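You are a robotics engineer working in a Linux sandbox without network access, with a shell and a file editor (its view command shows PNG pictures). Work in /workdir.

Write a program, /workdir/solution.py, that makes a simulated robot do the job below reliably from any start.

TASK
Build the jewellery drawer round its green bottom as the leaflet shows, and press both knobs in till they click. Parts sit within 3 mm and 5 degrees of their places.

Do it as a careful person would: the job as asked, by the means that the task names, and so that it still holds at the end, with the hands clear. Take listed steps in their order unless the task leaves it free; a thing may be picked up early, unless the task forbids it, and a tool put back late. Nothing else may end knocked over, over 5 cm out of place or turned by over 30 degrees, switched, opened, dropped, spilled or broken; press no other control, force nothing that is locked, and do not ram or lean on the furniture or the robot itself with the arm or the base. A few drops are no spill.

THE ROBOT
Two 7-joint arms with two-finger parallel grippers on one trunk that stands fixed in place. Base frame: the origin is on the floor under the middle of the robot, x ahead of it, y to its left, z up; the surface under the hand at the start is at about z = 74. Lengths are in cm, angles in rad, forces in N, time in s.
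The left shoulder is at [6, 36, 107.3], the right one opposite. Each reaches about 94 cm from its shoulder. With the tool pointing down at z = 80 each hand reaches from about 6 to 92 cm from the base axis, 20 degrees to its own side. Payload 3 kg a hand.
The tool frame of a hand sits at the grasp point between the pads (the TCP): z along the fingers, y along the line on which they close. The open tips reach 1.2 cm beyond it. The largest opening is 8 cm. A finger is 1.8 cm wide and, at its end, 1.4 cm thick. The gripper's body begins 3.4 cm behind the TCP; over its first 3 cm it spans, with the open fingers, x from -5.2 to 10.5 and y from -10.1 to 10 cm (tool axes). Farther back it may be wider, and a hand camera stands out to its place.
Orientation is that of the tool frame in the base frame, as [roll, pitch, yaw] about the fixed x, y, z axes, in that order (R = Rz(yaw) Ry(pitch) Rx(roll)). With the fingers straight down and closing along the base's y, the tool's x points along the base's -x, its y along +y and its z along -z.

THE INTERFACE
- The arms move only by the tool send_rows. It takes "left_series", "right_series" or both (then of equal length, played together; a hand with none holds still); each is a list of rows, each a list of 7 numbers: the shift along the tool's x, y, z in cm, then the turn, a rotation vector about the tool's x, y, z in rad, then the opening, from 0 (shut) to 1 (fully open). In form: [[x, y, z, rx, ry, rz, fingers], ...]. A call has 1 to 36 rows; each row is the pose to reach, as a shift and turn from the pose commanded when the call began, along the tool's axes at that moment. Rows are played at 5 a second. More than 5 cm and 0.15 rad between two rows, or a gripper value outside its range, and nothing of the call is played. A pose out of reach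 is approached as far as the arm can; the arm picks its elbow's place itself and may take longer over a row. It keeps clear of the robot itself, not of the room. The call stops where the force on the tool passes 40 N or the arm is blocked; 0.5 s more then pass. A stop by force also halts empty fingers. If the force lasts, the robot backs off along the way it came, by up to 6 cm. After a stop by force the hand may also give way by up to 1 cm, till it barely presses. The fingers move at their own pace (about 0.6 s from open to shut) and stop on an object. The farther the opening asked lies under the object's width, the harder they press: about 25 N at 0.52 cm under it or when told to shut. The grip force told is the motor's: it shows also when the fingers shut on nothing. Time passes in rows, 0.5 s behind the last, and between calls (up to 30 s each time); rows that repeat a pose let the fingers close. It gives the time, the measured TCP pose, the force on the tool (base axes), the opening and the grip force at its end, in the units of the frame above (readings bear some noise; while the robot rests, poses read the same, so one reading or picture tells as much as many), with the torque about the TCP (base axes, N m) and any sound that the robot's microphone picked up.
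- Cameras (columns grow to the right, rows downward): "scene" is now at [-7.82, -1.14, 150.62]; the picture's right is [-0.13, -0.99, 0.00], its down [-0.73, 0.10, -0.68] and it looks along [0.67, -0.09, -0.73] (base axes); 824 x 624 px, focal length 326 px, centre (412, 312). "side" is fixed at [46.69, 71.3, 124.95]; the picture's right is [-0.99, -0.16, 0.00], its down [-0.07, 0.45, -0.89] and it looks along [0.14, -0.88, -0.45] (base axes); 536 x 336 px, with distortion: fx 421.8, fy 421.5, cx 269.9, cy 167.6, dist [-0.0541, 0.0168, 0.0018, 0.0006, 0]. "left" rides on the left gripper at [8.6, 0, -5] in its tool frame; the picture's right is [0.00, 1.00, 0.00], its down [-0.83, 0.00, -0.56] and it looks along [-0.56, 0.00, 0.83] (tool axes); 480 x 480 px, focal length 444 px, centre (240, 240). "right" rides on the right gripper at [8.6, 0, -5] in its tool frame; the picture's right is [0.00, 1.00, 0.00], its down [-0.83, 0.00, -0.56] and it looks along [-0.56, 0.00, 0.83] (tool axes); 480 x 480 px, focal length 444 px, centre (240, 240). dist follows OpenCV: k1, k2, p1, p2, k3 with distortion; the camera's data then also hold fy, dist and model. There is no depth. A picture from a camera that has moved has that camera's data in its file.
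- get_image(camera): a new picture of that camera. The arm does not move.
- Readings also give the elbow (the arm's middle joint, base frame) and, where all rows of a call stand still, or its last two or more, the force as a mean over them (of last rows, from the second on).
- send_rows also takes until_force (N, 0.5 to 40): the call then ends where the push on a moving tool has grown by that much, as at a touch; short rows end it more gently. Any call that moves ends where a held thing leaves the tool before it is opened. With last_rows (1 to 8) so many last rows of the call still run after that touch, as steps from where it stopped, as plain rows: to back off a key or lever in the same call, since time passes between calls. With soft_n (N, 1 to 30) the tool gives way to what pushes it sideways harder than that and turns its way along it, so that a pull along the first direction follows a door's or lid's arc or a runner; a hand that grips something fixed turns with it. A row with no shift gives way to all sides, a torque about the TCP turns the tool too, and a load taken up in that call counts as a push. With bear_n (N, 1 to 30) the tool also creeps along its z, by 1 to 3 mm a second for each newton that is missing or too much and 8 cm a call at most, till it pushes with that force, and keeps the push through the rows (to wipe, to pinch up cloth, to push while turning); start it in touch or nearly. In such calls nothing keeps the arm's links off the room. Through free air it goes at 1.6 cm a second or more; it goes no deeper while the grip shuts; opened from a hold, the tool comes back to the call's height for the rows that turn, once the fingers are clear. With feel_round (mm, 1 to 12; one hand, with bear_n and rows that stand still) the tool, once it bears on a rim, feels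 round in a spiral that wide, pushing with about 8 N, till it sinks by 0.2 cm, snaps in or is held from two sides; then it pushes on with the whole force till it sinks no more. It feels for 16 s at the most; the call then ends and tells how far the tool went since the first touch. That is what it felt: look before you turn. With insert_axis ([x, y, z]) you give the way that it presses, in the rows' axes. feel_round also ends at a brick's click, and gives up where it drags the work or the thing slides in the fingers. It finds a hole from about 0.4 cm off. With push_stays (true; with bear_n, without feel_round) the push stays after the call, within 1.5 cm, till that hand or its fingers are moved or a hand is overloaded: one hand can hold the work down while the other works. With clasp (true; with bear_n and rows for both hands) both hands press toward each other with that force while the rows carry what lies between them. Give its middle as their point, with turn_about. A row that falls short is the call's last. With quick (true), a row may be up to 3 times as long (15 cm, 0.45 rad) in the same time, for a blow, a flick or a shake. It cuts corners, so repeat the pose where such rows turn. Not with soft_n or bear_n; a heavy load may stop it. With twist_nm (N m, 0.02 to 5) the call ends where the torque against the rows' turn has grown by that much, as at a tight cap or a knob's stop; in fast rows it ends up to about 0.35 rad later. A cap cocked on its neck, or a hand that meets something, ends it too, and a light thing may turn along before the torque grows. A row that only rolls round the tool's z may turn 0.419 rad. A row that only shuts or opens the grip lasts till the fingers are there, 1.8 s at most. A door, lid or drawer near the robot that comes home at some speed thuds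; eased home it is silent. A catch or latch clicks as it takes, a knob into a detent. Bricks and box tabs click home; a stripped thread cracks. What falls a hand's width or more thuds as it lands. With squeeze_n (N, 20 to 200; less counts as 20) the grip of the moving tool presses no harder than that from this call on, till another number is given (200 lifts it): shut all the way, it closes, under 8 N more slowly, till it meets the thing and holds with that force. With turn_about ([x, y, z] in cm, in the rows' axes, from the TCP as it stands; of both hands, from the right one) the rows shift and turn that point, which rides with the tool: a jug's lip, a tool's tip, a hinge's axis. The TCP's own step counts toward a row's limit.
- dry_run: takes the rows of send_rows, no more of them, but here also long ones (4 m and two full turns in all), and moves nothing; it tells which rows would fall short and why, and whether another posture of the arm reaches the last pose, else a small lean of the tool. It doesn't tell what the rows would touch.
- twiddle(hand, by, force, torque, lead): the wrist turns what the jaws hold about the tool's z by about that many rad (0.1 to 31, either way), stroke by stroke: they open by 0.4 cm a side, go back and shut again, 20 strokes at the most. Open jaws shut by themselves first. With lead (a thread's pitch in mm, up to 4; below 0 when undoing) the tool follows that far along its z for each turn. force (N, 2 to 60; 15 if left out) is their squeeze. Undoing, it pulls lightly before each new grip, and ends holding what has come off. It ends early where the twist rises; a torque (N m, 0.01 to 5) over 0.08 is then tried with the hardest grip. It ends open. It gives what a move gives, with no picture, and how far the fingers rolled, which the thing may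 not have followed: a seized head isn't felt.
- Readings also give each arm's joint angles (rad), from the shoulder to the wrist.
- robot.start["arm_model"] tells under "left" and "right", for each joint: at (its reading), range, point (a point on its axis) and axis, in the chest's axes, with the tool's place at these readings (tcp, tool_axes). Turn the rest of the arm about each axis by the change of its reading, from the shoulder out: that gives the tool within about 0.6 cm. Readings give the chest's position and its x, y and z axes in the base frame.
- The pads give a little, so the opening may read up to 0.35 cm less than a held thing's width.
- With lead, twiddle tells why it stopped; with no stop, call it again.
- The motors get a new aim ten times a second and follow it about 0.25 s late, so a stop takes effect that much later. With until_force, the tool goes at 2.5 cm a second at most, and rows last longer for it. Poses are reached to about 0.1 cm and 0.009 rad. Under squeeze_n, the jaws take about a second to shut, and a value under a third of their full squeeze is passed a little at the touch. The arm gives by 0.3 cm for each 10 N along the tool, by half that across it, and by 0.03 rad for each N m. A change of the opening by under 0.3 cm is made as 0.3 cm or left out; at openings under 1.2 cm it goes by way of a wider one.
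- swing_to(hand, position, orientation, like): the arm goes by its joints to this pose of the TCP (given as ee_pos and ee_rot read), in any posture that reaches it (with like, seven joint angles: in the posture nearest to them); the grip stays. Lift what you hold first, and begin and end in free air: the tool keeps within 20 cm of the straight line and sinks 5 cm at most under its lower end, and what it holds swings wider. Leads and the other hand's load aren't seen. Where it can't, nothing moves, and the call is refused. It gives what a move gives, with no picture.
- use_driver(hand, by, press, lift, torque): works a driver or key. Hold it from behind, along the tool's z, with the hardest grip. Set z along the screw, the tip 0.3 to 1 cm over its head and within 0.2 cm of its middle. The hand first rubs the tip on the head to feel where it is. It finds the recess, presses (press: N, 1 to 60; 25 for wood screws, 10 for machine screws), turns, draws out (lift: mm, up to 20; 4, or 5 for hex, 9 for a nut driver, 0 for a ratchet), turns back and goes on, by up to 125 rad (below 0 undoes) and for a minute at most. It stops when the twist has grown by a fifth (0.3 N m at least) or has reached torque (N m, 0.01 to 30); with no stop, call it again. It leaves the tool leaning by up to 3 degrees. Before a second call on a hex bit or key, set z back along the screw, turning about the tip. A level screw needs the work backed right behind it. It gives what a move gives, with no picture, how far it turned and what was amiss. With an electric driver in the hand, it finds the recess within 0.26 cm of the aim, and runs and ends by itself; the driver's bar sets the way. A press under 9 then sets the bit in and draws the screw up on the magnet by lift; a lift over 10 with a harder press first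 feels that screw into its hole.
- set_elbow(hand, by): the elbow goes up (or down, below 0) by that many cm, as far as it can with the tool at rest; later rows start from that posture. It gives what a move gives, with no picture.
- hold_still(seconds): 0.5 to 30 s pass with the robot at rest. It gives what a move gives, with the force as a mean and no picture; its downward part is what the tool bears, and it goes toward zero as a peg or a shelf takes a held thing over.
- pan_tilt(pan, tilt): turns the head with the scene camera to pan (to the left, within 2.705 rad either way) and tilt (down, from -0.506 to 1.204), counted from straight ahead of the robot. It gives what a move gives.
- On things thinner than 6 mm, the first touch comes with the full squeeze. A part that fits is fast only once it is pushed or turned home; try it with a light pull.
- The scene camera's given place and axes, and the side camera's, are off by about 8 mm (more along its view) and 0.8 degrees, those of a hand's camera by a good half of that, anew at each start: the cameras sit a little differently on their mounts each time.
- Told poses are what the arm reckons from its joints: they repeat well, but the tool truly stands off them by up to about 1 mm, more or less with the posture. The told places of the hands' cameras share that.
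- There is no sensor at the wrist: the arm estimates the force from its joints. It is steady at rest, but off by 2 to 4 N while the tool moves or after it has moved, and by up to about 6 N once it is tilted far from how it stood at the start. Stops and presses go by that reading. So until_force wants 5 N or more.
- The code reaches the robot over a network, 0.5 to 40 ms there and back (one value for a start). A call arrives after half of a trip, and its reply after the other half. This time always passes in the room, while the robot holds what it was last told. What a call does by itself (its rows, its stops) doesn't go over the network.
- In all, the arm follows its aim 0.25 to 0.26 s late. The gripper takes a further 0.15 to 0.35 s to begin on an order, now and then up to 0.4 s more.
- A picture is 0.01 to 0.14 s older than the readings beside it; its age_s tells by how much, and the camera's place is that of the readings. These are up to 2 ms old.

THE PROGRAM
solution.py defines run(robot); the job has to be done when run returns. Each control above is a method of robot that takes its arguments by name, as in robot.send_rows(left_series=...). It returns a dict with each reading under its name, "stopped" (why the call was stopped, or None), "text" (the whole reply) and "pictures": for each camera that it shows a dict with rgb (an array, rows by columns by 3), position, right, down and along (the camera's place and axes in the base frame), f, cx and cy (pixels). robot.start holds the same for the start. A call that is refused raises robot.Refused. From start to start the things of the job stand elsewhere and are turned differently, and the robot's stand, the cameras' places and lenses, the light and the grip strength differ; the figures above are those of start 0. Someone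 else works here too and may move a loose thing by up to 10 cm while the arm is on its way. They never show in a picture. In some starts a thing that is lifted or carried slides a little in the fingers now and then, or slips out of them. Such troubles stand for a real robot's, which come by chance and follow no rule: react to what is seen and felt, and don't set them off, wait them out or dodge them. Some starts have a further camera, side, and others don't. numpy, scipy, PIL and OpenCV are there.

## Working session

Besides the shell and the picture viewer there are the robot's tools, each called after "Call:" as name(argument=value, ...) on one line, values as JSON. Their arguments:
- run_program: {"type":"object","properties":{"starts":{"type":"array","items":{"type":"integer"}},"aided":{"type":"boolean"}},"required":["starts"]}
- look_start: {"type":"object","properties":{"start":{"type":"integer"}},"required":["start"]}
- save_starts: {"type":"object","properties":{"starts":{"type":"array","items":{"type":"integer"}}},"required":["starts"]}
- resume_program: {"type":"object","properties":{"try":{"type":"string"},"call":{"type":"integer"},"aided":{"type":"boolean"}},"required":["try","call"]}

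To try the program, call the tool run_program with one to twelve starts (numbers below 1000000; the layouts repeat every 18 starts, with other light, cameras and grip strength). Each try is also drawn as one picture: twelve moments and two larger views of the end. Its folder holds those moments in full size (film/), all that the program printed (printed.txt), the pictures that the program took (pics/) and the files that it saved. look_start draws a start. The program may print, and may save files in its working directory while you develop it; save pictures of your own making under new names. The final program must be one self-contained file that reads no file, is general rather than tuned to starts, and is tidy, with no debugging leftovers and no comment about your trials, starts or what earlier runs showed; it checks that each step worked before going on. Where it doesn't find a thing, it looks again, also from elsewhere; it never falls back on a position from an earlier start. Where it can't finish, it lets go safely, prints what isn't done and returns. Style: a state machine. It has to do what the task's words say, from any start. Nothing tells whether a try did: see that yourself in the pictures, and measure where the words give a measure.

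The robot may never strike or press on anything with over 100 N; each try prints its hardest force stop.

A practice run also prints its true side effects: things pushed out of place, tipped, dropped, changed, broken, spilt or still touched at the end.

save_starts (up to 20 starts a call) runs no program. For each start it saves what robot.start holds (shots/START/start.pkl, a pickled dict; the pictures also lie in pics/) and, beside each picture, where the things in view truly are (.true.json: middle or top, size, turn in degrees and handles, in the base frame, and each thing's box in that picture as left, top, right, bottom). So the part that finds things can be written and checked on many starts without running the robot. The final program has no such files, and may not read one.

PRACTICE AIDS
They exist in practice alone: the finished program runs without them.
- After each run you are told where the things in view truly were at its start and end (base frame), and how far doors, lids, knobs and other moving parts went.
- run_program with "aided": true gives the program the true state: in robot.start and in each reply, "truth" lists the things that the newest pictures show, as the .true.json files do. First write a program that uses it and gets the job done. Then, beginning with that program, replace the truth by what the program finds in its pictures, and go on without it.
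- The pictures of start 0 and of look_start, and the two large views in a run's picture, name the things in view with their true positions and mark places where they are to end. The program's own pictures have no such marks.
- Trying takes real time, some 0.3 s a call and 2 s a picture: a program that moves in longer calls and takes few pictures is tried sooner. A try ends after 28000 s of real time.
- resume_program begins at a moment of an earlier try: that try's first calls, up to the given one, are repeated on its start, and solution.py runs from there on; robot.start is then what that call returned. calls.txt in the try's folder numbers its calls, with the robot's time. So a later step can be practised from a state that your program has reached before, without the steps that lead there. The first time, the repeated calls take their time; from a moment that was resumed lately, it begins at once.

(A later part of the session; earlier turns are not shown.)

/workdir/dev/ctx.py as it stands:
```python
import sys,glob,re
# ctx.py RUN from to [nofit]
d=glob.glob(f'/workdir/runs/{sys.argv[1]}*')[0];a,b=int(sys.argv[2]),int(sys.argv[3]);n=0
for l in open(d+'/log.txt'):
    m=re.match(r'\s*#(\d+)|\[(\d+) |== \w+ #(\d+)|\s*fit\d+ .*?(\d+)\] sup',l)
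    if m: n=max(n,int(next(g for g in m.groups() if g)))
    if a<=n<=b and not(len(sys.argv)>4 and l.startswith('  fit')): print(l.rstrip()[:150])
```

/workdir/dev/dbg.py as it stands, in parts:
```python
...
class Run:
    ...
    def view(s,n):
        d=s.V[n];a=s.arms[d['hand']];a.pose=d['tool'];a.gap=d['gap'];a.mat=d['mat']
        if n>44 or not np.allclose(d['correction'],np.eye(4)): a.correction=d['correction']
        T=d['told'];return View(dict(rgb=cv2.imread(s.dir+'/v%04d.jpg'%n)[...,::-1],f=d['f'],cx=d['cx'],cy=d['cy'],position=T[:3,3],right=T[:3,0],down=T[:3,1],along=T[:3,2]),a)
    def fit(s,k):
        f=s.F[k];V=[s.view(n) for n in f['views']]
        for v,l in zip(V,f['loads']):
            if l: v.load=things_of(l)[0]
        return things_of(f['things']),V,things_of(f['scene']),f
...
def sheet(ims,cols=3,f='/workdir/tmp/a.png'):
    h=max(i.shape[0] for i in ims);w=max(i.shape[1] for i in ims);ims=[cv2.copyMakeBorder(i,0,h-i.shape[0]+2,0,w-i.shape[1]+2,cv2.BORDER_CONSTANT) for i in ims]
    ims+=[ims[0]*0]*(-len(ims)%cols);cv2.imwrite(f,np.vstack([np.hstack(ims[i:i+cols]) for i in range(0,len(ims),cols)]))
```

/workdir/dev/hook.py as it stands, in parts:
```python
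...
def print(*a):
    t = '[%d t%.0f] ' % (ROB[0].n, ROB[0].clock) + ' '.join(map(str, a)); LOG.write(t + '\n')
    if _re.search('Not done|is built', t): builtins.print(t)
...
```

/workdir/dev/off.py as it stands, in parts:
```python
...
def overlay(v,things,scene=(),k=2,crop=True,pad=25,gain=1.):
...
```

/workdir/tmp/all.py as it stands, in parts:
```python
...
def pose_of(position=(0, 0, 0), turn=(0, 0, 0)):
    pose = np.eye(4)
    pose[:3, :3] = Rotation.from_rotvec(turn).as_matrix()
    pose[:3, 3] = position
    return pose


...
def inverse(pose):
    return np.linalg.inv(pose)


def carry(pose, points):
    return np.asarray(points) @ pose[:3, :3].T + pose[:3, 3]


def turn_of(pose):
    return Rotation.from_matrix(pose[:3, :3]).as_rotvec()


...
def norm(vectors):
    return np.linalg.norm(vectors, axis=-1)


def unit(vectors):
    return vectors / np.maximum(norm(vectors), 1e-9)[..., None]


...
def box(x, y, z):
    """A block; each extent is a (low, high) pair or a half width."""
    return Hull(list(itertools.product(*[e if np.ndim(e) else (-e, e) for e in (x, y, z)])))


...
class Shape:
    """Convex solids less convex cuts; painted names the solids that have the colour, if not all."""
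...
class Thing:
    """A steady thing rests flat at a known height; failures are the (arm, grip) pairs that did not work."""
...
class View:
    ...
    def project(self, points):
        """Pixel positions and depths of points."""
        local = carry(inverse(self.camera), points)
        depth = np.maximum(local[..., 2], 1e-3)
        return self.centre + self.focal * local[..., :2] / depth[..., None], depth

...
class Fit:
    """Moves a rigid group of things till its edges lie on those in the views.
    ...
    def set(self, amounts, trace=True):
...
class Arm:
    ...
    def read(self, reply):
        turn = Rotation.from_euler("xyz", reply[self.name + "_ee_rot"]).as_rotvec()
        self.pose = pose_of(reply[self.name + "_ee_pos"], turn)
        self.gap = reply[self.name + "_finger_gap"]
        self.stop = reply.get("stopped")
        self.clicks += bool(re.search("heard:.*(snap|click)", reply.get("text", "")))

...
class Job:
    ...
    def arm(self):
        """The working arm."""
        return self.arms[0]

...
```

View /workdir/tmp/a.png

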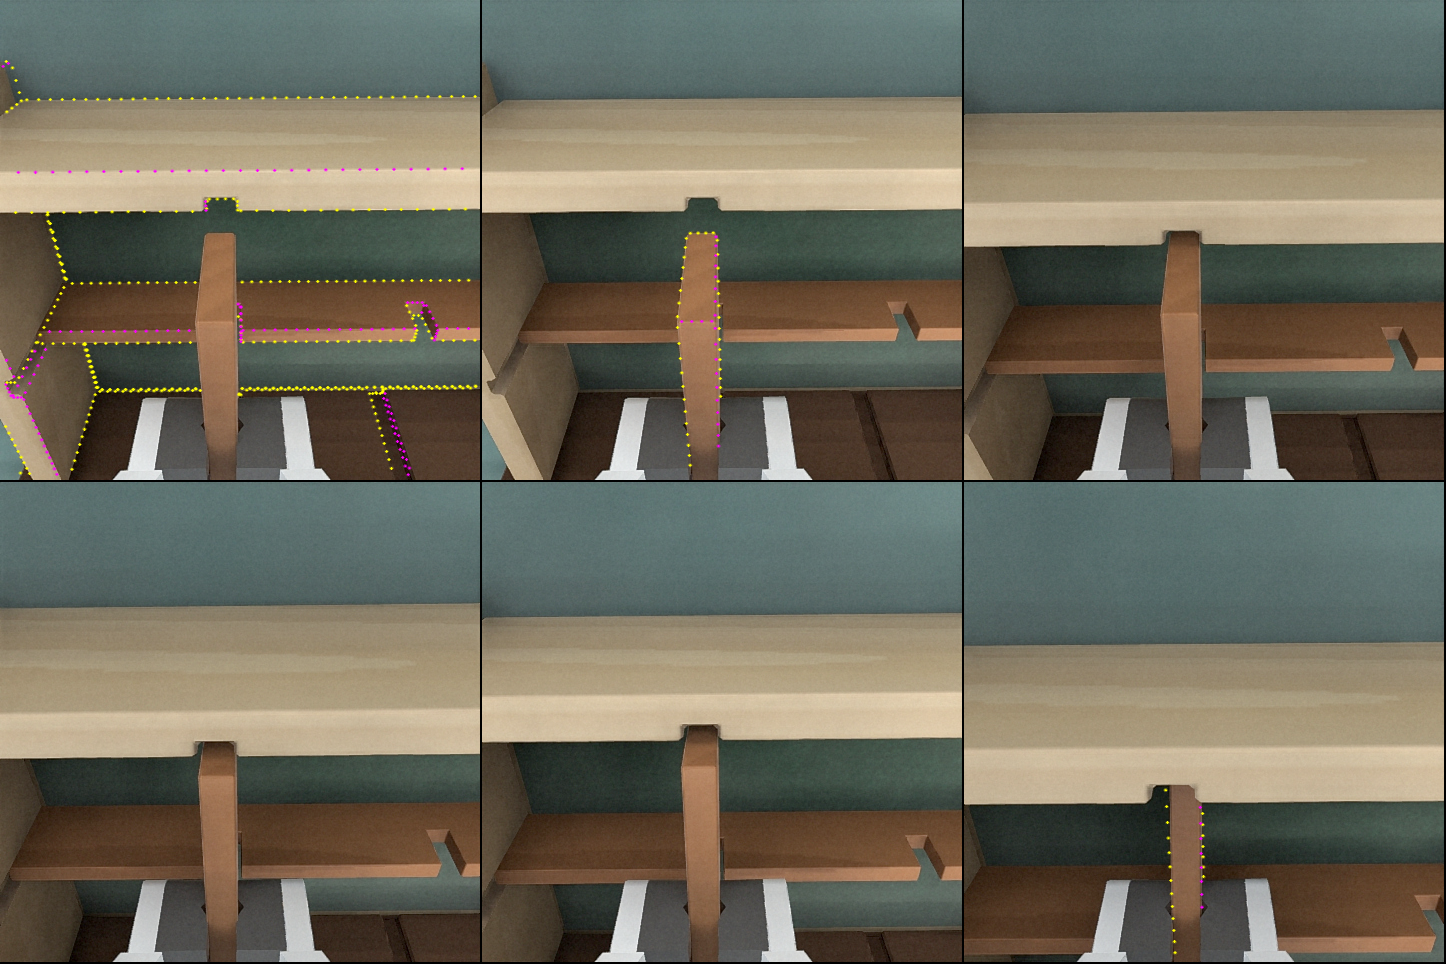

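```bash
cd /workdir && cat tmp/t6.py; python3 dev/ctx.py 018_start41 44 108 nofit | cut -c1-140 | grep -v "^  #.* n[0-9]*  p"
```

```text
exec(open('/workdir/dev/off.py').read())
class Rb:
    class Refused(Exception): pass
    def dry_run(s,**k): return {'text':'ok'}
def mkjob(s):
    r=Rb();r.start=pickle.load(open(f'/workdir/shots/{s%18}/start.pkl','rb'));J=Job(r);J.overviews=1
    c=f'tmp/stock{s}.pkl'
    try:
        d,m=pickle.load(open(c,'rb'));T=[[Thing(k,p,None if c is None else Shape([Hull(c)])) for k,p,c in g] for g in d];J.fixed,J.loose,J.built,J.mat=T[0],T[1],{'bottom':T[2][0]},Hull(m)
    except FileNotFoundError:
        V,arms=survey(s);J.take_stock(Finder(V));pickle.dump(([[(t.kind,t.pose,t.shape.corners if t.kind=='rack' else None) for t in g] for g in (J.fixed,J.loose,[J.bottom])],J.mat.corners),open(c,'wb'))
    for a in J.arms: a.aim=a.pose=a.rest
    J.travel=lambda *a:None
    return J
class FL: pass
def tele(J):
    m=J.move;lean=np.degrees(np.arccos(-m.grip.on(m.thing)[2,2].clip(-1,1)));J.arms.sort(key=lambda a:a is not m.arm)
    for a in J.arms: a.load=None;a.aim=a.pose=a.rest
    plan_route(m.arm,m.grip.on(m.thing)@shift(z=-9),8,J.scene)
    m.thing.pose=m.seat.locate()@m.seat.rests;m.thing.steady=True
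    if m.seat.offer: m.arm.load=FL();m.arm.load.thing=m.thing;m.arm.aim=m.arm.pose=m.thing.pose@m.grip.tool;m.arm.gap=m.grip.width
    if m.seat.step: J.loose.remove(m.thing);J.built[m.seat.step.name]=m.thing
    return m.arm.name[0].upper()+('' if m.seat.step else '^' if m.seat.offer else '*' if not m.seat.anchors else '+')+m.thing.kind[:6].strip()+('%.0f'%lean if lean>2 else '')+('' if m.grip.square else 's')
def slide(J):
    b=J.bottom;p0=b.pose;n=0
    while off_site(b.pose,J.site)>=.7:
        sc=J.others(b);o=next((pose for pt,way,pose in plan_strokes(b,J.site,sc) if plan_touch([pt],3.,way,yaw_of(b.pose),J.arms,sc)),None)
        if o is None or n>15: raise Trouble('stuck %d off %.1f'%(n,off_site(b.pose,J.site)))
        b.pose=o;n+=1
    J.site=b.pose;J.approved.add('bottom')
    return 'SITE %s %.0f->%.0f (%d)'%((J.site[:2,3]-p0[:2,3]).round(),np.degrees(yaw_of(p0)),np.degrees(yaw_of(J.site)),n)
def sim(J,until=None):
    L=[]
    try:
        while len(L)<45 and not(until and until(J)):
            st=J.plan()
            if st is State.PICK: L.append(tele(J))
            elif st is State.SLIDE_BOTTOM: L.append(slide(J))
            else: break
        if st is State.FINISH and J.step: L.append('GAVE UP')
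    except Trouble as e: L.append('TROUBLE '+str(e))
    return L
if __name__=='__main__' and len(sys.argv)>1 and 't6' in sys.argv[0]:
  for s in map(int,sys.argv[1:]):
    J=mkjob(s);t=time.time();L=sim(J)
    print(s,'%.0fs'%(time.time()-t),*L,flush=True)
== plan #46
== pick #47 ('knob', 'left', None, 'lean 0.50', 'width 1.3 open 2.7', '')
  #55 t102 l n9 until=8 p[53.23  4.29 75.56] F[3. 0. 4.] gap2.74
  #56 t104 l n6 squee=60 p[53.24  4.28 75.56] F[1. 0. 5.] gap1.25
== set_down #58
  #62 t114 l n13 until=6 p[ 45.5  -12.46  75.54] F[ 0. -1.  3.] gap1.25 stopped in row 13: TOUCH
== let_go #62
== plan #71
== slide_bottom #71
  #77 t132 l n10 until=6 p[62.83  1.11 75.76] F[-2.  0.  3.] gap3.02 stopped in row 8: TOUCH
[84 t142] slide_bottom: the bottom is not where it was
== plan #84
== search #84
[102 t158] found the bottom at [54.   6.3 74.3]
== plan #102
== check #102
== plan #108
[108 t163] plan: the hands find no way to move the next part
== plan #108
== review #108
```

```bash
cd /workdir
python3 dev/ctx.py 018_start40 588 665 | cut -c1-115 | awk '/fit/{if(++k%4!=0 && $0~/pillow/) next} {print}' | head -60
```

```text
  #588 t715 r n8  p[ 64.71 -32.61  80.94] F[-1.  0. -1.] gap3.98
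  #590 t716 r n3  p[ 64.71 -32.57  79.89] F[-1.  0.  0.] gap3.98
  #591 t718 r n9 until=8 p[ 64.69 -32.58  77.72] F[-1.  0. -0.] gap3.98
  #592 t721 r n6 squee=25 p[ 64.7  -32.58  77.73] F[-1.  0. -0.] gap2.52
  fit550 pillow [593] sup 0.54/0.39 n 215 [ 0.01 -0.01 -0.02] [0.003 0.002 0.   ]
  #594 t722 r n4  p[ 64.66 -32.56  78.88] F[-1. -0. -1.] gap2.52
== approach #594
  #595 t724 r n4  p[ 64.75 -32.51  84.75] F[-1. -0. -2.] gap2.52
  #596 t727 r n13  p[58.04 -1.01 87.85] F[-1. -0. -1.] gap2.52
  fit554 pillow [597] sup 0.56/0.47 n 224 [-0.23  0.   -0.11] [0.004 0.088 0.001]
[597 t727] the pillow has moved 0.28 cm in the fingers
  fit555 11 [597] sup 0.59/0.54 n 600 [-0.08 -0.08 -0.14] [ 0.    -0.    -0.002]
== align #597
  #598 t729 r n8  p[58.19 -1.09 83.78] F[-2. -1. -1.] gap2.52
  fit558 pillow [599] sup 0.67/0.61 n 220 [-0.05 -0.02 -0.01] [-0.     0.001  0.001]
  fit560 11 [597, 599] sup 0.50/0.38 n 1031 [-0.07 -0.02 -0.1 ] [ 0.    -0.    -0.004]
  #600 t730 r n2  p[58.08 -1.1  83.3 ] F[-1. -1.  0.] gap2.52
  #601 t731 r n2  p[58.09 -1.12 83.29] F[-1. -2. -0.] gap2.52
  #602 t732 r n2  p[57.99 -1.13 83.28] F[-1. -1. -0.] gap2.52
  #603 t733 r n2  p[57.98 -1.12 83.27] F[-1. -0. -0.] gap2.52
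  #604 t734 r n2  p[57.98 -1.03 83.28] F[-2. -1. -1.] gap2.52
== lower #604
  #605 t736 r n6 until=7 p[57.99 -1.13 82.47] F[-2.  0. -1.] gap2.52
  #606 t737 r n6 until=7 p[57.92 -1.24 81.73] F[-2.  0. -0.] gap2.52
  #607 t739 r n6 until=7 p[57.84 -1.27 80.93] F[-3. -0. -0.] gap2.52
  #608 t741 r n6 until=7 p[57.79 -1.23 80.05] F[-2.  0. -0.] gap2.52
  #609 t742 r n6 until=7 p[57.79 -1.26 79.28] F[-2.  1. -1.] gap2.52
  fit562 pillow [610] sup 0.75/0.52 n 45 [-0.29  0.03 -0.07] [0.001 0.038 0.   ]
[610 t742] the pillow has moved 0.62 cm in the fingers
[610 t742] the pillow is caught 1.02 cm over its seat
  #611 t745 r n11  p[57.77 -1.34 83.48] F[-1.  0. -1.] gap2.52
== align #611
  #612 t746 r n4  p[58.64 -1.17 83.79] F[-1.  0. -1.] gap2.52
  fit566 pillow [613] sup 0.39/0.13 n 224 [-0.06  0.    0.01] [ 0.    -0.003  0.   ]
[613 t746] the pillow has moved 0.58 cm in the fingers
  fit569 11 [597, 613] sup 0.53/0.42 n 1012 [ 0.02  0.   -0.12] [ 0. -0.  0.]
  #614 t748 r n3  p[58.06 -1.14 83.28] F[-1.  0. -0.] gap2.52
== lower #614
  #615 t750 r n6 until=7 p[58.08 -1.13 82.52] F[-0. -0.  0.] gap2.52
  #616 t751 r n6 until=7 p[57.97 -1.24 81.69] F[-0.  0.  0.] gap2.52
  #617 t753 r n6 until=7 p[57.83 -1.31 80.94] F[-1.  0.  0.] gap2.52
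  #618 t755 r n6 until=7 p[57.9  -1.33 80.13] F[-1.  0.  0.] gap2.52
  #619 t756 r n6 until=7 p[57.91 -1.28 79.26] F[-1.  0. -0.] gap2.52
  fit570 pillow [620] sup 0.67/0.17 n 47 [-0.    0.01 -0.01] [-0.  0. -0.]
[620 t756] the pillow has moved 0.59 cm in the fingers
[620 t756] the pillow is caught 1.02 cm over its seat
  #621 t759 r n11  p[57.92 -1.32 83.49] F[-2. -0. -1.] gap2.52
== align #621
  #622 t760 r n4  p[58.64 -1.2  83.78] F[-1.  0. -0.] gap2.52
  fit574 pillow [623] sup 0.39/0.13 n 227 [-0.   -0.01 -0.01] [ 0.    -0.002  0.   ]
[623 t760] the pillow has moved 0.62 cm in the fingers
  fit578 11 [597, 623] sup 0.54/0.44 n 1016 [ 0.01  0.01 -0.13] [ 0.    -0.     0.001]
  #624 t762 r n3  p[58.16 -1.24 83.28] F[-1.  0. -1.] gap2.52
  #625 t763 r n2  p[58.04 -1.15 83.27] F[-1.  1. -1.] gap2.52
  #626 t764 r n2  p[58.04 -1.15 83.26] F[-1.  0. -1.] gap2.52
  #627 t765 r n2  p[58.15 -1.24 83.27] F[-1.  1. -1.] gap2.52
  #628 t766 r n2  p[58.15 -1.24 83.27] F[-1.  1. -1.] gap2.52
== lower #628
  #629 t767 r n6 until=7 p[58.02 -1.14 82.53] F[-2.  0. -0.] gap2.52
  #630 t769 r n6 until=7 p[57.97 -1.34 81.72] F[-1.  1.  0.] gap2.52
```

```bash
cd /workdir && cat > tmp/v.py <<'E'
exec(open('/workdir/dev/dbg.py').read())
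R=Run('018_start40')
def ov(k,i=-1):
    T,V,S,f=R.fit(k);return overlay(V[i],T,S,crop=False,k=1,gain=1.3)
ks=[k for k,f in enumerate(R.F) if f['things'][0][0]=='stand']
print([(k,R.F[k]['views']) for k in ks])
sheet([ov(550),ov(554),ov(559),ov(561),ov(562),ov(ks[0])])
for n in (593,597,599,610,613,620):
    print(n,[(t['name'][:9],t['centre'],t['yaw'],t['tilt']) for t in R.V[n]['truth'] if 'pillow' in t['name']])
E
python3 tmp/v.py; grep "fit.* stand" runs/018_start*/log.txt | awk '{print $1,$(NF>12?6:5),$6,$7}' | grep -o "start[0-9]*\|[0-9.]*/[0-9.]*" | grep -v "^/" | tr '\n' ' ' | sed 's/\(start[0-9]*\) /\1:/g' | fold -w 200 | head
```

```text
[(699, [770]), (738, [885]), (743, [885, 887]), (806, [956]), (829, [990]), (855, [1071]), (878, [1105]), (904, [1185]), (927, [1219]), (953, [1299]), (976, [1333]), (1002, [1413]), (1025, [1447])]
593 [('watch pil', [64.8, -32.6, 75.8], -132.0, 0)]
597 [('watch pil', [58.2, -1.0, 85.9], -92.0, 0)]
599 [('watch pil', [58.4, -1.1, 81.9], -92.0, 1)]
610 [('watch pil', [58.0, -1.3, 77.4], -93.0, 1)]
613 [('watch pil', [58.8, -1.1, 81.9], -93.0, 1)]
620 [('watch pil', [58.1, -1.2, 77.4], -92.0, 0)]
start37:0.79/0.75 0.79/0.75 start37:0.83/0.81 start37:0.85/0.78 0.85/0.78 start37:0.83/0.84 start39:0.94/0.93 0.94/0.93 start39:0.92/0.91 start39:0.94/0.92 0.94/0.92 start39:0.83/0.81 start40:0.15/0.0
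9 0.15/0.09 start40:0.88/0.87 0.88/0.87 start40:0.83/0.85 start40:0.19/0.04 0.19/0.04 start40:0.19/0.04 0.19/0.04 start40:0.19/0.04 0.19/0.04 start40:0.19/0.03 0.19/0.03 start40:0.18/0.03 0.18/0.03 st
art40:0.19/0.04 0.19/0.04 start40:0.19/0.04 0.19/0.04 start40:0.18/0.04 0.18/0.04 start40:0.19/0.04 0.19/0.04 start40:0.18/0.03 0.18/0.03 start44:0.90/0.85 0.90/0.85 start44:0.86/0.82 start44:0.92/0.9
2 0.92/0.92 start44:0.90/0.89 start44:0.85/0.82 0.85/0.82 start44:0.79/0.74 start45:0.79/0.62 0.79/0.62 start45:0.80/0.73 
```

View /workdir/tmp/a.png

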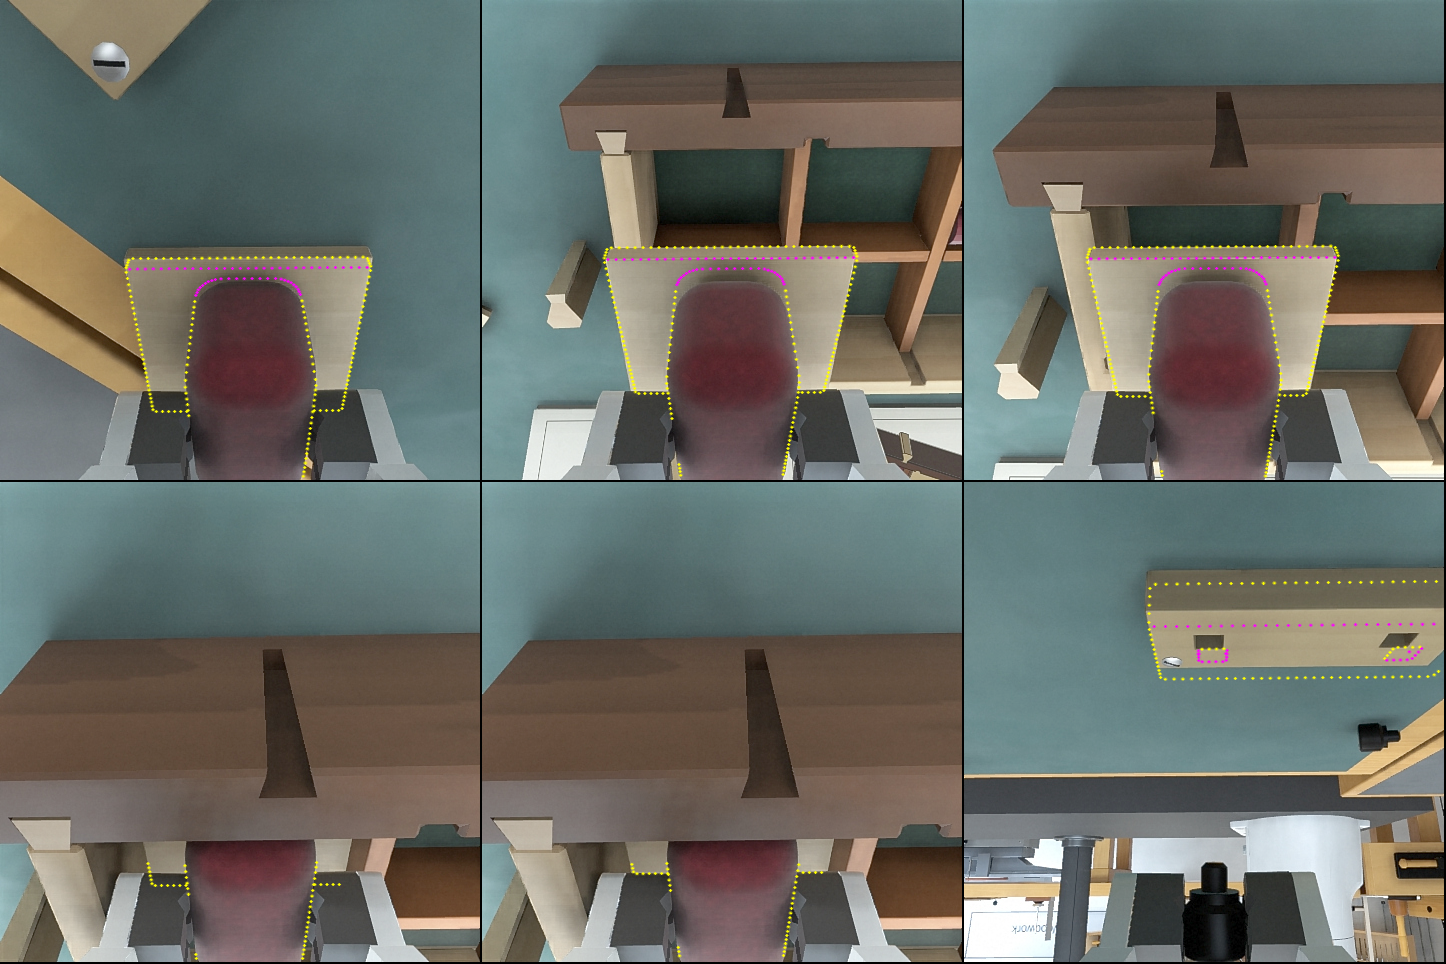

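```bash
cd /workdir && cat > tmp/v.py <<'E'
exec(open('/workdir/dev/dbg.py').read())
ims=[]
for r in ['018_start%d'%s for s in (37,38,39,40,41,43)]:
    R=Run(r)
    for h in ('left','right'):
        ns=[n for n,d in R.V.items() if d['hand']==h and n>46 and d['state']=='pick' and 1.8<d['gap']<4.5]
        if not ns: continue
        v=R.view(ns[0]);c=v.arm.correction;print(r,h,c[:3,3].round(2),np.degrees(turn_of(c)).round(2),v.arm.gap, (inverse(v.tool)@v.told)[:3,3].round(2),(inverse(v.tool)@v.camera)[:3,3].round(2))
        im=cv2.resize((255*(v.rgb[350:,100:380,::-1]/255.)**(1/1.3)).astype(np.uint8),None,fx=1.7,fy=1.7,interpolation=cv2.INTER_CUBIC)
        for so in v.fingers.shape.solids:
            for p in v.project(carry(v.tool,so.corners))[0]: cv2.circle(im,tuple(np.rint((p-[100,350]+.5)*1.7-.5).astype(int).tolist()),2,(0,0,255),-1)
        cv2.putText(im,r[4:]+h,(5,15),0,.5,(0,255,255));ims.append(im)
sheet(ims)
E
python3 tmp/v.py
```

```text
018_start37 left [0.23 0.16 0.33] [ 0.32  0.22 -0.48] 2.43 [ 8.61  0.01 -5.03] [ 8.28  0.24 -4.85]
018_start37 right [ 0.01  0.11 -0.26] [ 0.1  -0.32 -0.84] 2.97 [ 8.5   0.15 -5.06] [ 8.56  0.16 -5.33]
018_start38 left [ 0.43 -0.32 -0.12] [ 0.14 -0.12  0.67] 3.01 [ 8.6  -0.03 -5.05] [ 8.93  0.4  -4.97]
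018_start38 right [-0.52 -0.24  0.48] [ 0.38 -0.09 -0.09] 2.36 [ 8.51  0.15 -5.08] [ 8.44 -0.36 -4.55]
018_start39 left [ 0.35 -0.17  0.17] [ 0.36 -0.25  0.05] 2.36 [ 8.59 -0.01 -5.  ] [ 8.64  0.35 -4.77]
018_start39 right [-0.63 -0.14 -0.8 ] [-0.48  0.12  0.31] 2.66 [ 8.47  0.15 -5.08] [ 9.03 -0.48 -5.66]
018_start40 left [ 0.45 -0.42 -0.38] [-0.29 -0.66 -0.32] 2.98 [ 8.61 -0.04 -5.01] [ 9.17  0.41 -5.09]
018_start40 right [-0.41 -0.82  0.22] [-0.83  0.08  0.42] 3.42 [ 8.49  0.14 -5.02] [ 9.04 -0.27 -4.39]
018_start41 left [ 0.12 -0.03  1.04] [ 0.11  0.69 -0.06] 2.74 [ 8.59 -0.03 -5.01] [ 8.03  0.09 -4.13]
018_start43 left [ 0.63 -0.17  0.69] [0.16 0.11 0.16] 2.72 [ 8.61 -0.   -5.04] [ 8.36  0.62 -4.37]
018_start43 right [-0.4  -0.34 -0.3 ] [-0.01 -0.67  0.26] 2.36 [ 8.52  0.16 -5.06] [ 8.97 -0.24 -5.12]
```

View /workdir/tmp/a.png

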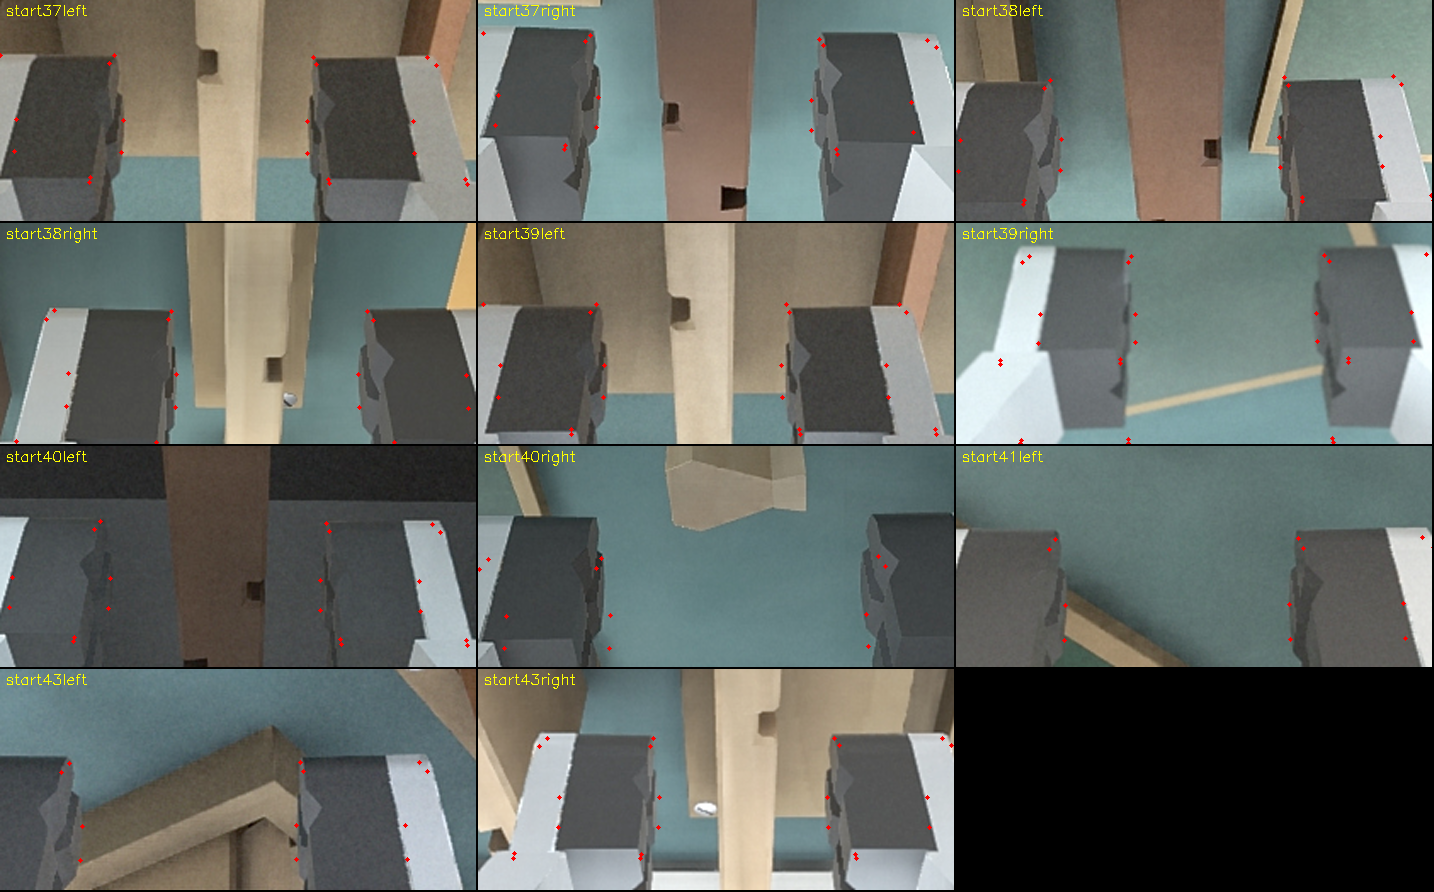

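```bash
cd /workdir && cat > tmp/c1.py <<'E'
exec(open('/workdir/dev/dbg.py').read())
import os
def pairs_of(views):
    sift, matcher = cv2.SIFT_create(nfeatures=900, contrastThreshold=0.015), cv2.BFMatcher()
    features = []
    for view in views:
        spots, marks = sift.detectAndCompute(cv2.cvtColor(view.rgb, cv2.COLOR_RGB2GRAY), view.clear)
        pixels = np.array([spot.pt for spot in spots]).reshape(-1, 2) - 0.25
        features.append((np.c_[(pixels - view.centre) / view.focal, np.ones(len(spots))], marks))
    pairs = []
    for i, j in itertools.combinations(range(len(views)), 2):
        if min(len(features[i][0]), len(features[j][0])) > 2:
            pairs += [(i, j, *features[i][0][best.queryIdx], *features[j][0][best.trainIdx])
                      for best, next_best in matcher.knnMatch(features[i][1], features[j][1], k=2)
                      if best.distance < 0.72 * next_best.distance]
    return np.array(pairs)
def mk(views,pairs):
    first, second = pairs[:, :2].astype(int).T
    told = np.array([view.told for view in views])
    def miss(values):
        cameras = told @ pose_of(values[:3], values[3:] / 50)
        ray1 = np.einsum("nij,nj->ni", cameras[first, :3, :3], pairs[:, 2:5])
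        ray2 = np.einsum("nij,nj->ni", cameras[second, :3, :3], pairs[:, 5:8])
        base = unit(cameras[first, :3, 3] - cameras[second, :3, 3])
        plane1, plane2 = np.cross(base, ray1), np.cross(base, ray2)
        return views[0].focal * (plane1 * ray2).sum(1) / np.hypot(norm(plane1), norm(plane2))
    return miss
def survey_views(R,h):
    R.arms[h].correction=np.eye(4)
    return [R.view(n) for n,d in R.V.items() if d['hand']==h and d['state']=='survey']
if 'c1' in sys.argv[0]:
  for r in ['018_start%d'%s for s in (40,39,38)]:
    R=Run(r)
    for h in ('left','right'):
        V=survey_views(R,h);P=pairs_of(V);m=mk(V,P);x=np.zeros(6)
        for scale in (10,4,1.5,.8):
            s=least_squares(lambda v:np.r_[m(v)/np.hypot(m(v),scale),.3*v],x);x=s.x
            if r[-2:]=='40' and h=='right':print(scale,x.round(2),s.cost)
        e=abs(m(x));C=np.linalg.inv(s.jac.T@s.jac)
        print(r,h,len(P),(e<1).sum(),np.median(e[e<3]).round(2),x.round(2),np.sqrt(np.diag(C)).round(3),np.bincount(P[e<1,:2].astype(int).ravel()))
E
python3 tmp/c1.py
```

```text
018_start40 left 2125 858 0.25 [ 0.45 -0.45 -0.39 -0.29 -0.57 -0.28] [0.031 0.039 0.03  0.047 0.038 0.014] [ 51 166 167 277 208  60 131  66 322 268]
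10 [-1.   -0.56  0.23 -0.36  0.79  0.45] 313.8510797674253
4 [-0.31 -0.19  0.18  0.05 -0.08  0.38] 353.5874063090539
1.5 [-0.29 -0.22  0.2   0.02 -0.1   0.39] 395.40530804178405
0.8 [-0.33 -0.24  0.21 -0.01 -0.04  0.39] 429.3230494588298
018_start40 right 1286 477 0.3 [-0.33 -0.24  0.21 -0.01 -0.04  0.39] [0.044 0.028 0.036 0.033 0.055 0.018] [ 76  90  27 103 136  83 129  63 163  84]
018_start39 left 1571 528 0.29 [ 0.34 -0.18  0.17  0.31 -0.2   0.06] [0.043 0.045 0.037 0.057 0.053 0.021] [ 38  87  50 160 141  62 130  72 179 137]
018_start39 right 2009 791 0.26 [-0.6  -0.1  -0.79 -0.38  0.08  0.27] [0.031 0.019 0.039 0.022 0.035 0.017] [107 100 126 296 145  90 113  87 335 183]
018_start38 left 1175 327 0.35 [ 0.43 -0.29 -0.18  0.13 -0.12  0.58] [0.028 0.044 0.052 0.05  0.032 0.028] [26 58 58 82 85 49 91 21 99 85]
018_start38 right 1253 509 0.29 [-0.52 -0.24  0.46  0.33 -0.08 -0.08] [0.027 0.026 0.039 0.028 0.031 0.02 ] [ 31  92  98 156 143  52 129  40 157 120]
```

```bash
cd /workdir && cat > tmp/v.py <<'E'
exec(open('/workdir/tmp/c1.py').read())
ims=[]
for r,h in (('018_start37','left'),('018_start39','right'),('018_start41','left')):
    R=Run(r);V=survey_views(R,h);R.arms[h].correction=[d for d in R.V.values() if d['hand']==h][-1]['correction']
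    m=np.mean([v.rgb for v in V],0);v=V[0];print([v.arm.gap],[R.V[n]['gap'] for n in R.V if R.V[n]['hand']==h][:10])
    im=cv2.resize((255*(m[350:,:,::-1]/255.)**(1/1.3)).astype(np.uint8),None,fx=3,fy=3,interpolation=cv2.INTER_CUBIC)
    P=np.array([(x,s*(4+y),z) for s in(-1,1) for y in (0,.9) for x,z in((.9,.85),(.9,-.45),(.65,1.15),(-.9,-.45))])
    for p in v.project(carry(v.tool,P))[0]: cv2.circle(im,tuple(np.rint((p-[0,350]+.5)*3-.5).astype(int).tolist()),2,(0,0,255),-1)
    ims.append(im)
sheet(ims,1)
E
python3 tmp/v.py
```

```text
[8.01] [8.01, 8.01, 8.01, 8.01, 8.01, 8.01, 8.01, 8.01, 8.01, 8.01]
[8.0] [8.0, 8.0, 8.0, 8.0, 8.0, 8.0, 8.0, 8.0, 8.0, 8.0]
[8.0] [8.0, 8.0, 8.0, 8.0, 8.0, 8.0, 8.0, 8.0, 8.0, 8.0]
```

View /workdir/tmp/a.png

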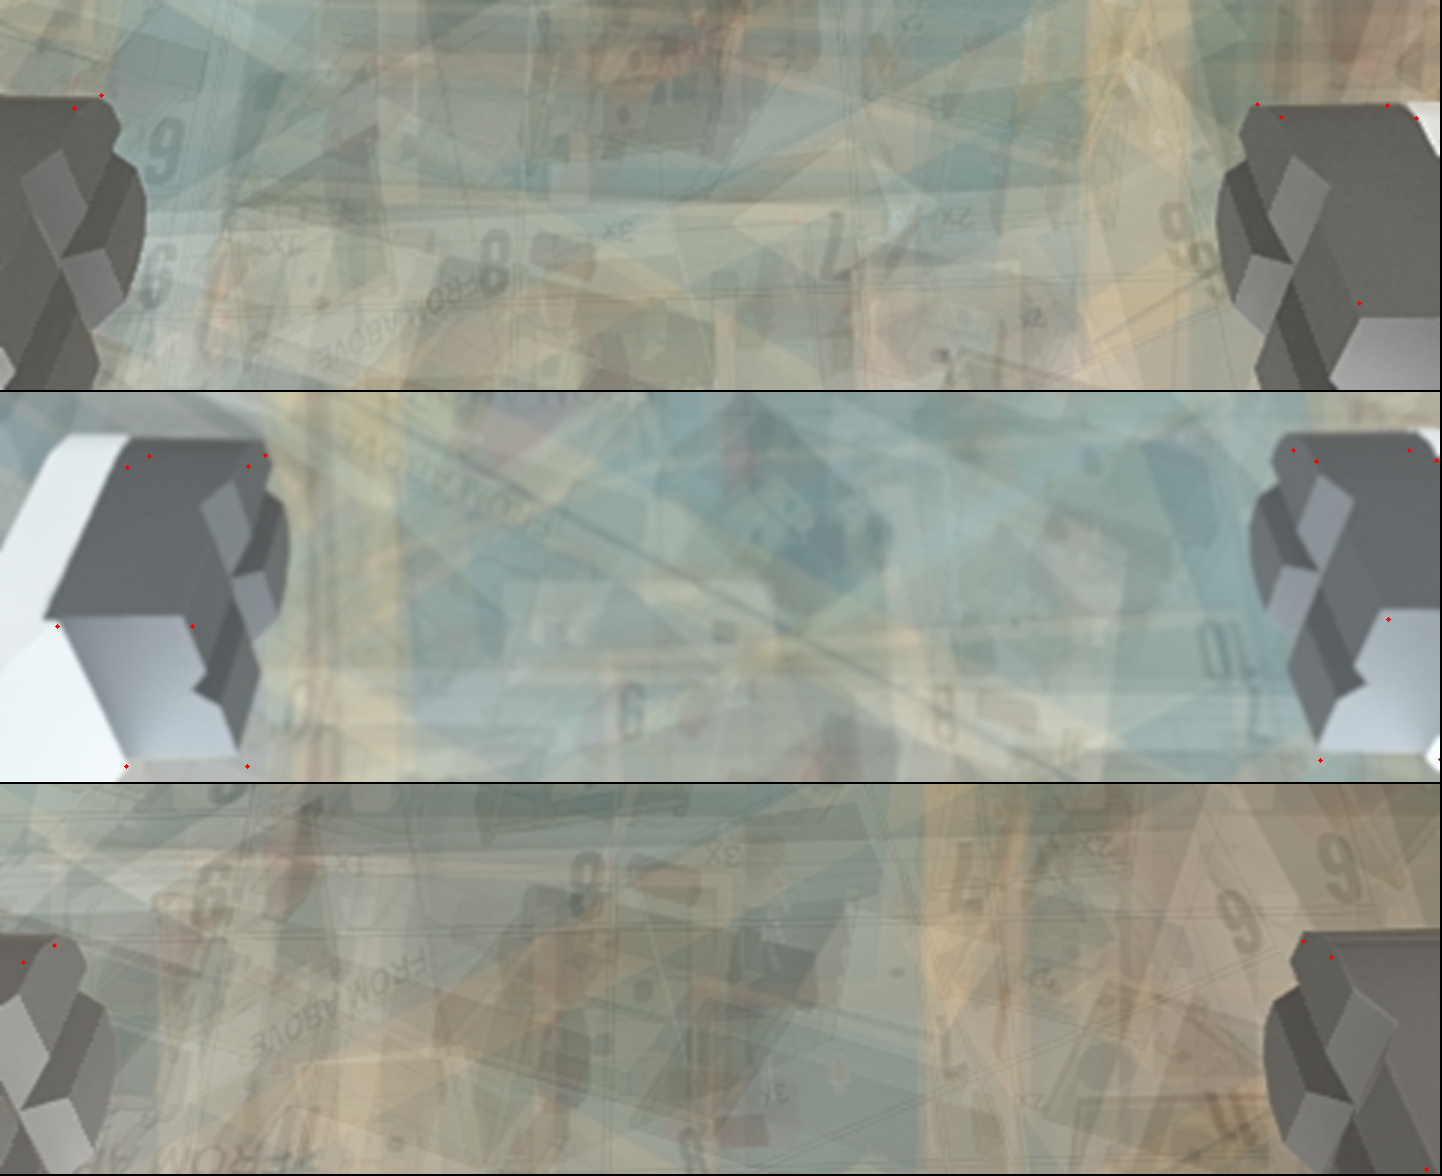

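```bash
cd /workdir && ls runs/018_start40/pics | sed -n '1,14p;50,54p' | tr '\n' ' '; ls runs/018_start40/pics | wc -l; ls runs/018_start40/v*.jpg | head -12 | xargs -n1 basename | tr '\n' ' '
```

```text
000_left.json 000_left.png 000_right.json 000_right.png 000_scene.json 000_scene.png 000_side.json 000_side.png 007_left.json 007_left.png 009_left.json 009_left.png 012_left.json 012_left.png 060_right.png 063_right.json 063_right.png 068_right.json 068_right.png 904
v0006.jpg v0008.jpg v0010.jpg v0012.jpg v0014.jpg v0016.jpg v0018.jpg v0020.jpg v0022.jpg v0024.jpg v0027.jpg v0029.jpg 
```

```bash
cd /workdir && cat > tmp/v.py <<'E'
exec(open('/workdir/tmp/c1.py').read())
def exact(R,h):
    V=survey_views(R,h);fs=sorted(glob.glob(R.dir+f'/pics/*_{h}.png'),key=lambda f:int(os.path.basename(f).split('_')[0]))[1:11]
    for v,f in zip(V,fs):
        im=np.ascontiguousarray(cv2.imread(f)[...,::-1]);assert abs(im-v.rgb.astype(int)).mean()<3;v.rgb=im
    return V
for r in ['018_start%d'%s for s in (40,39,38,41,45)]:
    R=Run(r)
    for h in ('left','right'):
        V=exact(R,h);P=pairs_of(V);m=mk(V,P);out=[];t=time.time()
        for x in [np.zeros(6)]+list(np.random.default_rng(0).normal(0,.45,(7,6))):
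            for scale in (10,4,1.5,.8):
                s=least_squares(lambda v:np.r_[m(v)/np.hypot(m(v),scale),.3*v],x);x=s.x
            out.append((round(s.cost,1),*x.round(2).tolist()))
        print(r,h,'%.1fs'%(time.time()-t),out[0],sorted(set(out))[:1],sorted(o[0] for o in out))
E
python3 tmp/v.py
```

```text
018_start40 left 2.2s (np.float64(685.5), 0.45, -0.42, -0.38, -0.25, -0.57, -0.28) [(np.float64(685.5), 0.45, -0.42, -0.38, -0.25, -0.57, -0.28)] [np.float64(685.5), np.float64(685.5), np.float64(685.5), np.float64(685.5), np.float64(685.5), np.float64(685.5), np.float64(685.5), np.float64(685.5)]
018_start40 right 1.8s (np.float64(409.1), -0.41, -0.82, 0.22, -0.73, 0.07, 0.37) [(np.float64(390.1), -0.35, -0.26, 0.21, -0.03, -0.03, 0.39)] [np.float64(390.1), np.float64(409.1), np.float64(409.1), np.float64(409.1), np.float64(409.1), np.float64(409.1), np.float64(409.1), np.float64(409.1)]
018_start39 left 3.3s (np.float64(531.7), 0.35, -0.17, 0.17, 0.31, -0.21, 0.04) [(np.float64(531.7), 0.35, -0.17, 0.17, 0.31, -0.21, 0.04)] [np.float64(531.7), np.float64(531.7), np.float64(531.7), np.float64(531.7), np.float64(531.7), np.float64(531.7), np.float64(531.7), np.float64(531.7)]
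018_start39 right 2.8s (np.float64(607.2), -0.63, -0.14, -0.8, -0.42, 0.11, 0.27) [(np.float64(607.2), -0.63, -0.14, -0.8, -0.42, 0.11, 0.27)] [np.float64(607.2), np.float64(607.2), np.float64(607.2), np.float64(607.2), np.float64(607.2), np.float64(607.2), np.float64(607.2), np.float64(607.2)]
018_start38 left 2.1s (np.float64(459.8), 0.43, -0.32, -0.12, 0.12, -0.11, 0.58) [(np.float64(459.8), 0.43, -0.32, -0.12, 0.12, -0.11, 0.58)] [np.float64(459.8), np.float64(459.8), np.float64(459.8), np.float64(459.8), np.float64(459.8), np.float64(459.8), np.float64(459.8), np.float64(459.8)]
018_start38 right 1.5s (np.float64(429.4), -0.52, -0.24, 0.48, 0.33, -0.08, -0.08) [(np.float64(429.4), -0.52, -0.24, 0.48, 0.33, -0.08, -0.08)] [np.float64(429.4), np.float64(429.4), np.float64(429.4), np.float64(429.4), np.float64(429.4), np.float64(429.4), np.float64(429.4), np.float64(429.4)]
018_start41 left 2.4s (np.float64(709.4), 0.12, -0.03, 1.04, 0.1, 0.6, -0.05) [(np.float64(709.4), 0.12, -0.03, 1.04, 0.1, 0.6, -0.05)] [np.float64(709.4), np.float64(709.4), np.float64(709.4), np.float64(709.4), np.float64(709.4), np.float64(709.4), np.float64(709.4), np.float64(709.4)]
018_start41 right 3.2s (np.float64(682.9), -0.11, 0.58, -0.71, -0.09, 0.12, -0.01) [(np.float64(682.9), -0.11, 0.58, -0.71, -0.09, 0.12, -0.01)] [np.float64(682.9), np.float64(682.9), np.float64(682.9), np.float64(682.9), np.float64(682.9), np.float64(682.9), np.float64(682.9), np.float64(682.9)]
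018_start45 left 2.8s (np.float64(423.6), -0.15, 0.22, -0.27, 0.05, -0.15, -0.02) [(np.float64(423.6), -0.15, 0.22, -0.27, 0.05, -0.15, -0.02)] [np.float64(423.6), np.float64(423.6), np.float64(423.6), np.float64(423.6), np.float64(423.6), np.float64(423.6), np.float64(423.6), np.float64(423.6)]
018_start45 right 2.8s (np.float64(644.8), -0.49, -0.21, -0.37, -0.69, 0.27, 0.04) [(np.float64(644.8), -0.49, -0.21, -0.37, -0.69, 0.27, 0.04)] [np.float64(644.8), np.float64(644.8), np.float64(644.8), np.float64(644.8), np.float64(644.8), np.float64(644.8), np.float64(644.8), np.float64(644.8)]
```

```bash
cd /workdir && cat > tmp/c2.py <<'E'
exec(open('/workdir/tmp/c1.py').read())
def tips(view,gap,top=0.95,a=.9,b=1.4):
    plates=[box((0.87,0.9),(s*(gap/2+a),s*(gap/2+b)),(-0.45,top)) for s in(-1,1)]
    t=view.fingers=view.load=Thing('tips',view.tool,Shape(plates,colour='white'))
    f=Fit([t],[view],np.kron(np.eye(2),view.told[:3,:3])*[.5,.5,.5,1e-5,1e-5,.015])
    return f,t
ims=[];D=[]
for r in ['017_start%d'%s for s in (0,24,29)]+['018_start%d'%s for s in (37,38,39,40,41,43,44,45)]:
    R=Run(r)
    for h in ('left','right'):
        ns=[n for n,d in R.V.items() if d['hand']==h and n>46 and d['state']=='pick' and 2.3<d['gap']<5.2]
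        out=[]
        for n in ns[:3]:
            v=R.view(n);c=v.arm.correction;v.arm.correction=np.eye(4);v.hues
            f,t=tips(v,v.arm.gap);p=np.array([[.9,0,.5]])
            d=(carry(inverse(v.told)@t.pose,p)-carry(inverse(v.told@c)@v.tool,p))[0]
            out.append('%.2f %s'%(f.support,d.round(2)))
            if f.support>.5 and abs(d).max()<.4:D.append(d)
        if ns and len(ims)<6: ims.append(overlay(v,[t],crop=480))
        if ns: print(r[9:],h[0],*out)
print(np.mean(D,0),np.std(D,0));sheet(ims)
E
python3 tmp/c2.py
```

```text
0 l 0.73 [-0.02 -0.07 -0.06] 0.71 [-0.02  0.01 -0.09]
0 r 0.89 [-0.06 -0.02 -0.19] 0.89 [-0.03 -0.1  -0.12] 0.91 [-0.07 -0.04 -0.17]
24 l 0.63 [-0.1  -0.64 -1.06] 0.71 [-0.08 -0.66 -1.1 ] 0.76 [ 0.1  -0.36 -0.18]
24 r 0.72 [-0.01 -0.13 -0.06] 0.77 [-0.02 -0.11 -0.08] 0.73 [-0.01 -0.1  -0.05]
29 l 0.72 [-0.   -0.03 -0.2 ] 0.75 [ 0.   -0.02 -0.19] 0.73 [-0.02 -0.   -0.25]
29 r 0.71 [ 0.01 -0.09 -0.06] 0.76 [ 0.   -0.11 -0.02] 0.75 [-0.01 -0.11  0.  ]
37 l 0.73 [ 0.01 -0.05 -0.12] 0.74 [-0.01 -0.01 -0.1 ] 0.74 [-0.   -0.03 -0.12]
37 r 0.78 [ 0.03 -0.06 -0.19] 0.72 [ 0.02 -0.05 -0.1 ] 0.72 [ 0.04 -0.07 -0.14]
38 l 0.40 [0.22 0.12 1.1 ] 0.58 [-0.19 -0.4  -1.03] 0.60 [0.2  0.45 0.72]
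38 r 0.90 [ 0.01 -0.06 -0.14]
39 l 0.74 [ 0.04 -0.02 -0.21]
39 r 0.76 [-0.06 -0.15 -0.1 ] 0.76 [-0.05 -0.14 -0.14] 0.70 [-0.04 -0.17 -0.13]
40 l 0.39 [-0.17 -1.27  0.49] 0.58 [ 0.05 -0.22  0.15] 0.57 [ 0.04 -0.22  0.17]
40 r 0.77 [-0.09 -0.52 -0.19] 0.76 [-0.05 -0.54 -0.19] 0.71 [-0.04 -0.57 -0.12]
41 l 0.25 [-0.06 -0.97  1.03]
43 l 0.29 [-0.01 -0.87  1.  ] 0.35 [-0.06 -0.9   1.11] 0.53 [ 0.01 -0.36  0.3 ]
43 r 0.64 [-0.29 -0.46 -1.08] 0.77 [-0.07 -0.07 -0.07] 0.61 [ 0.16 -0.44 -1.09]
44 l 0.74 [ 0.02 -0.03 -0.18] 0.73 [ 0.04 -0.02 -0.14] 0.72 [-0.   -0.06 -0.13]
44 r 0.74 [-0.03 -0.06 -0.22] 0.73 [-0.05 -0.   -0.25] 0.75 [-0.  -0.  -0.2]
45 l 0.74 [ 0.05  0.02 -0.13] 0.72 [ 0.06  0.05 -0.24] 0.75 [ 0.06  0.01 -0.19]
45 r 0.73 [-0.07 -0.22 -0.1 ] 0.71 [-0.05 -0.23 -0.09] 0.76 [-0.05 -0.26 -0.11]
[-0.004 -0.09  -0.111] [0.04  0.096 0.108]
```

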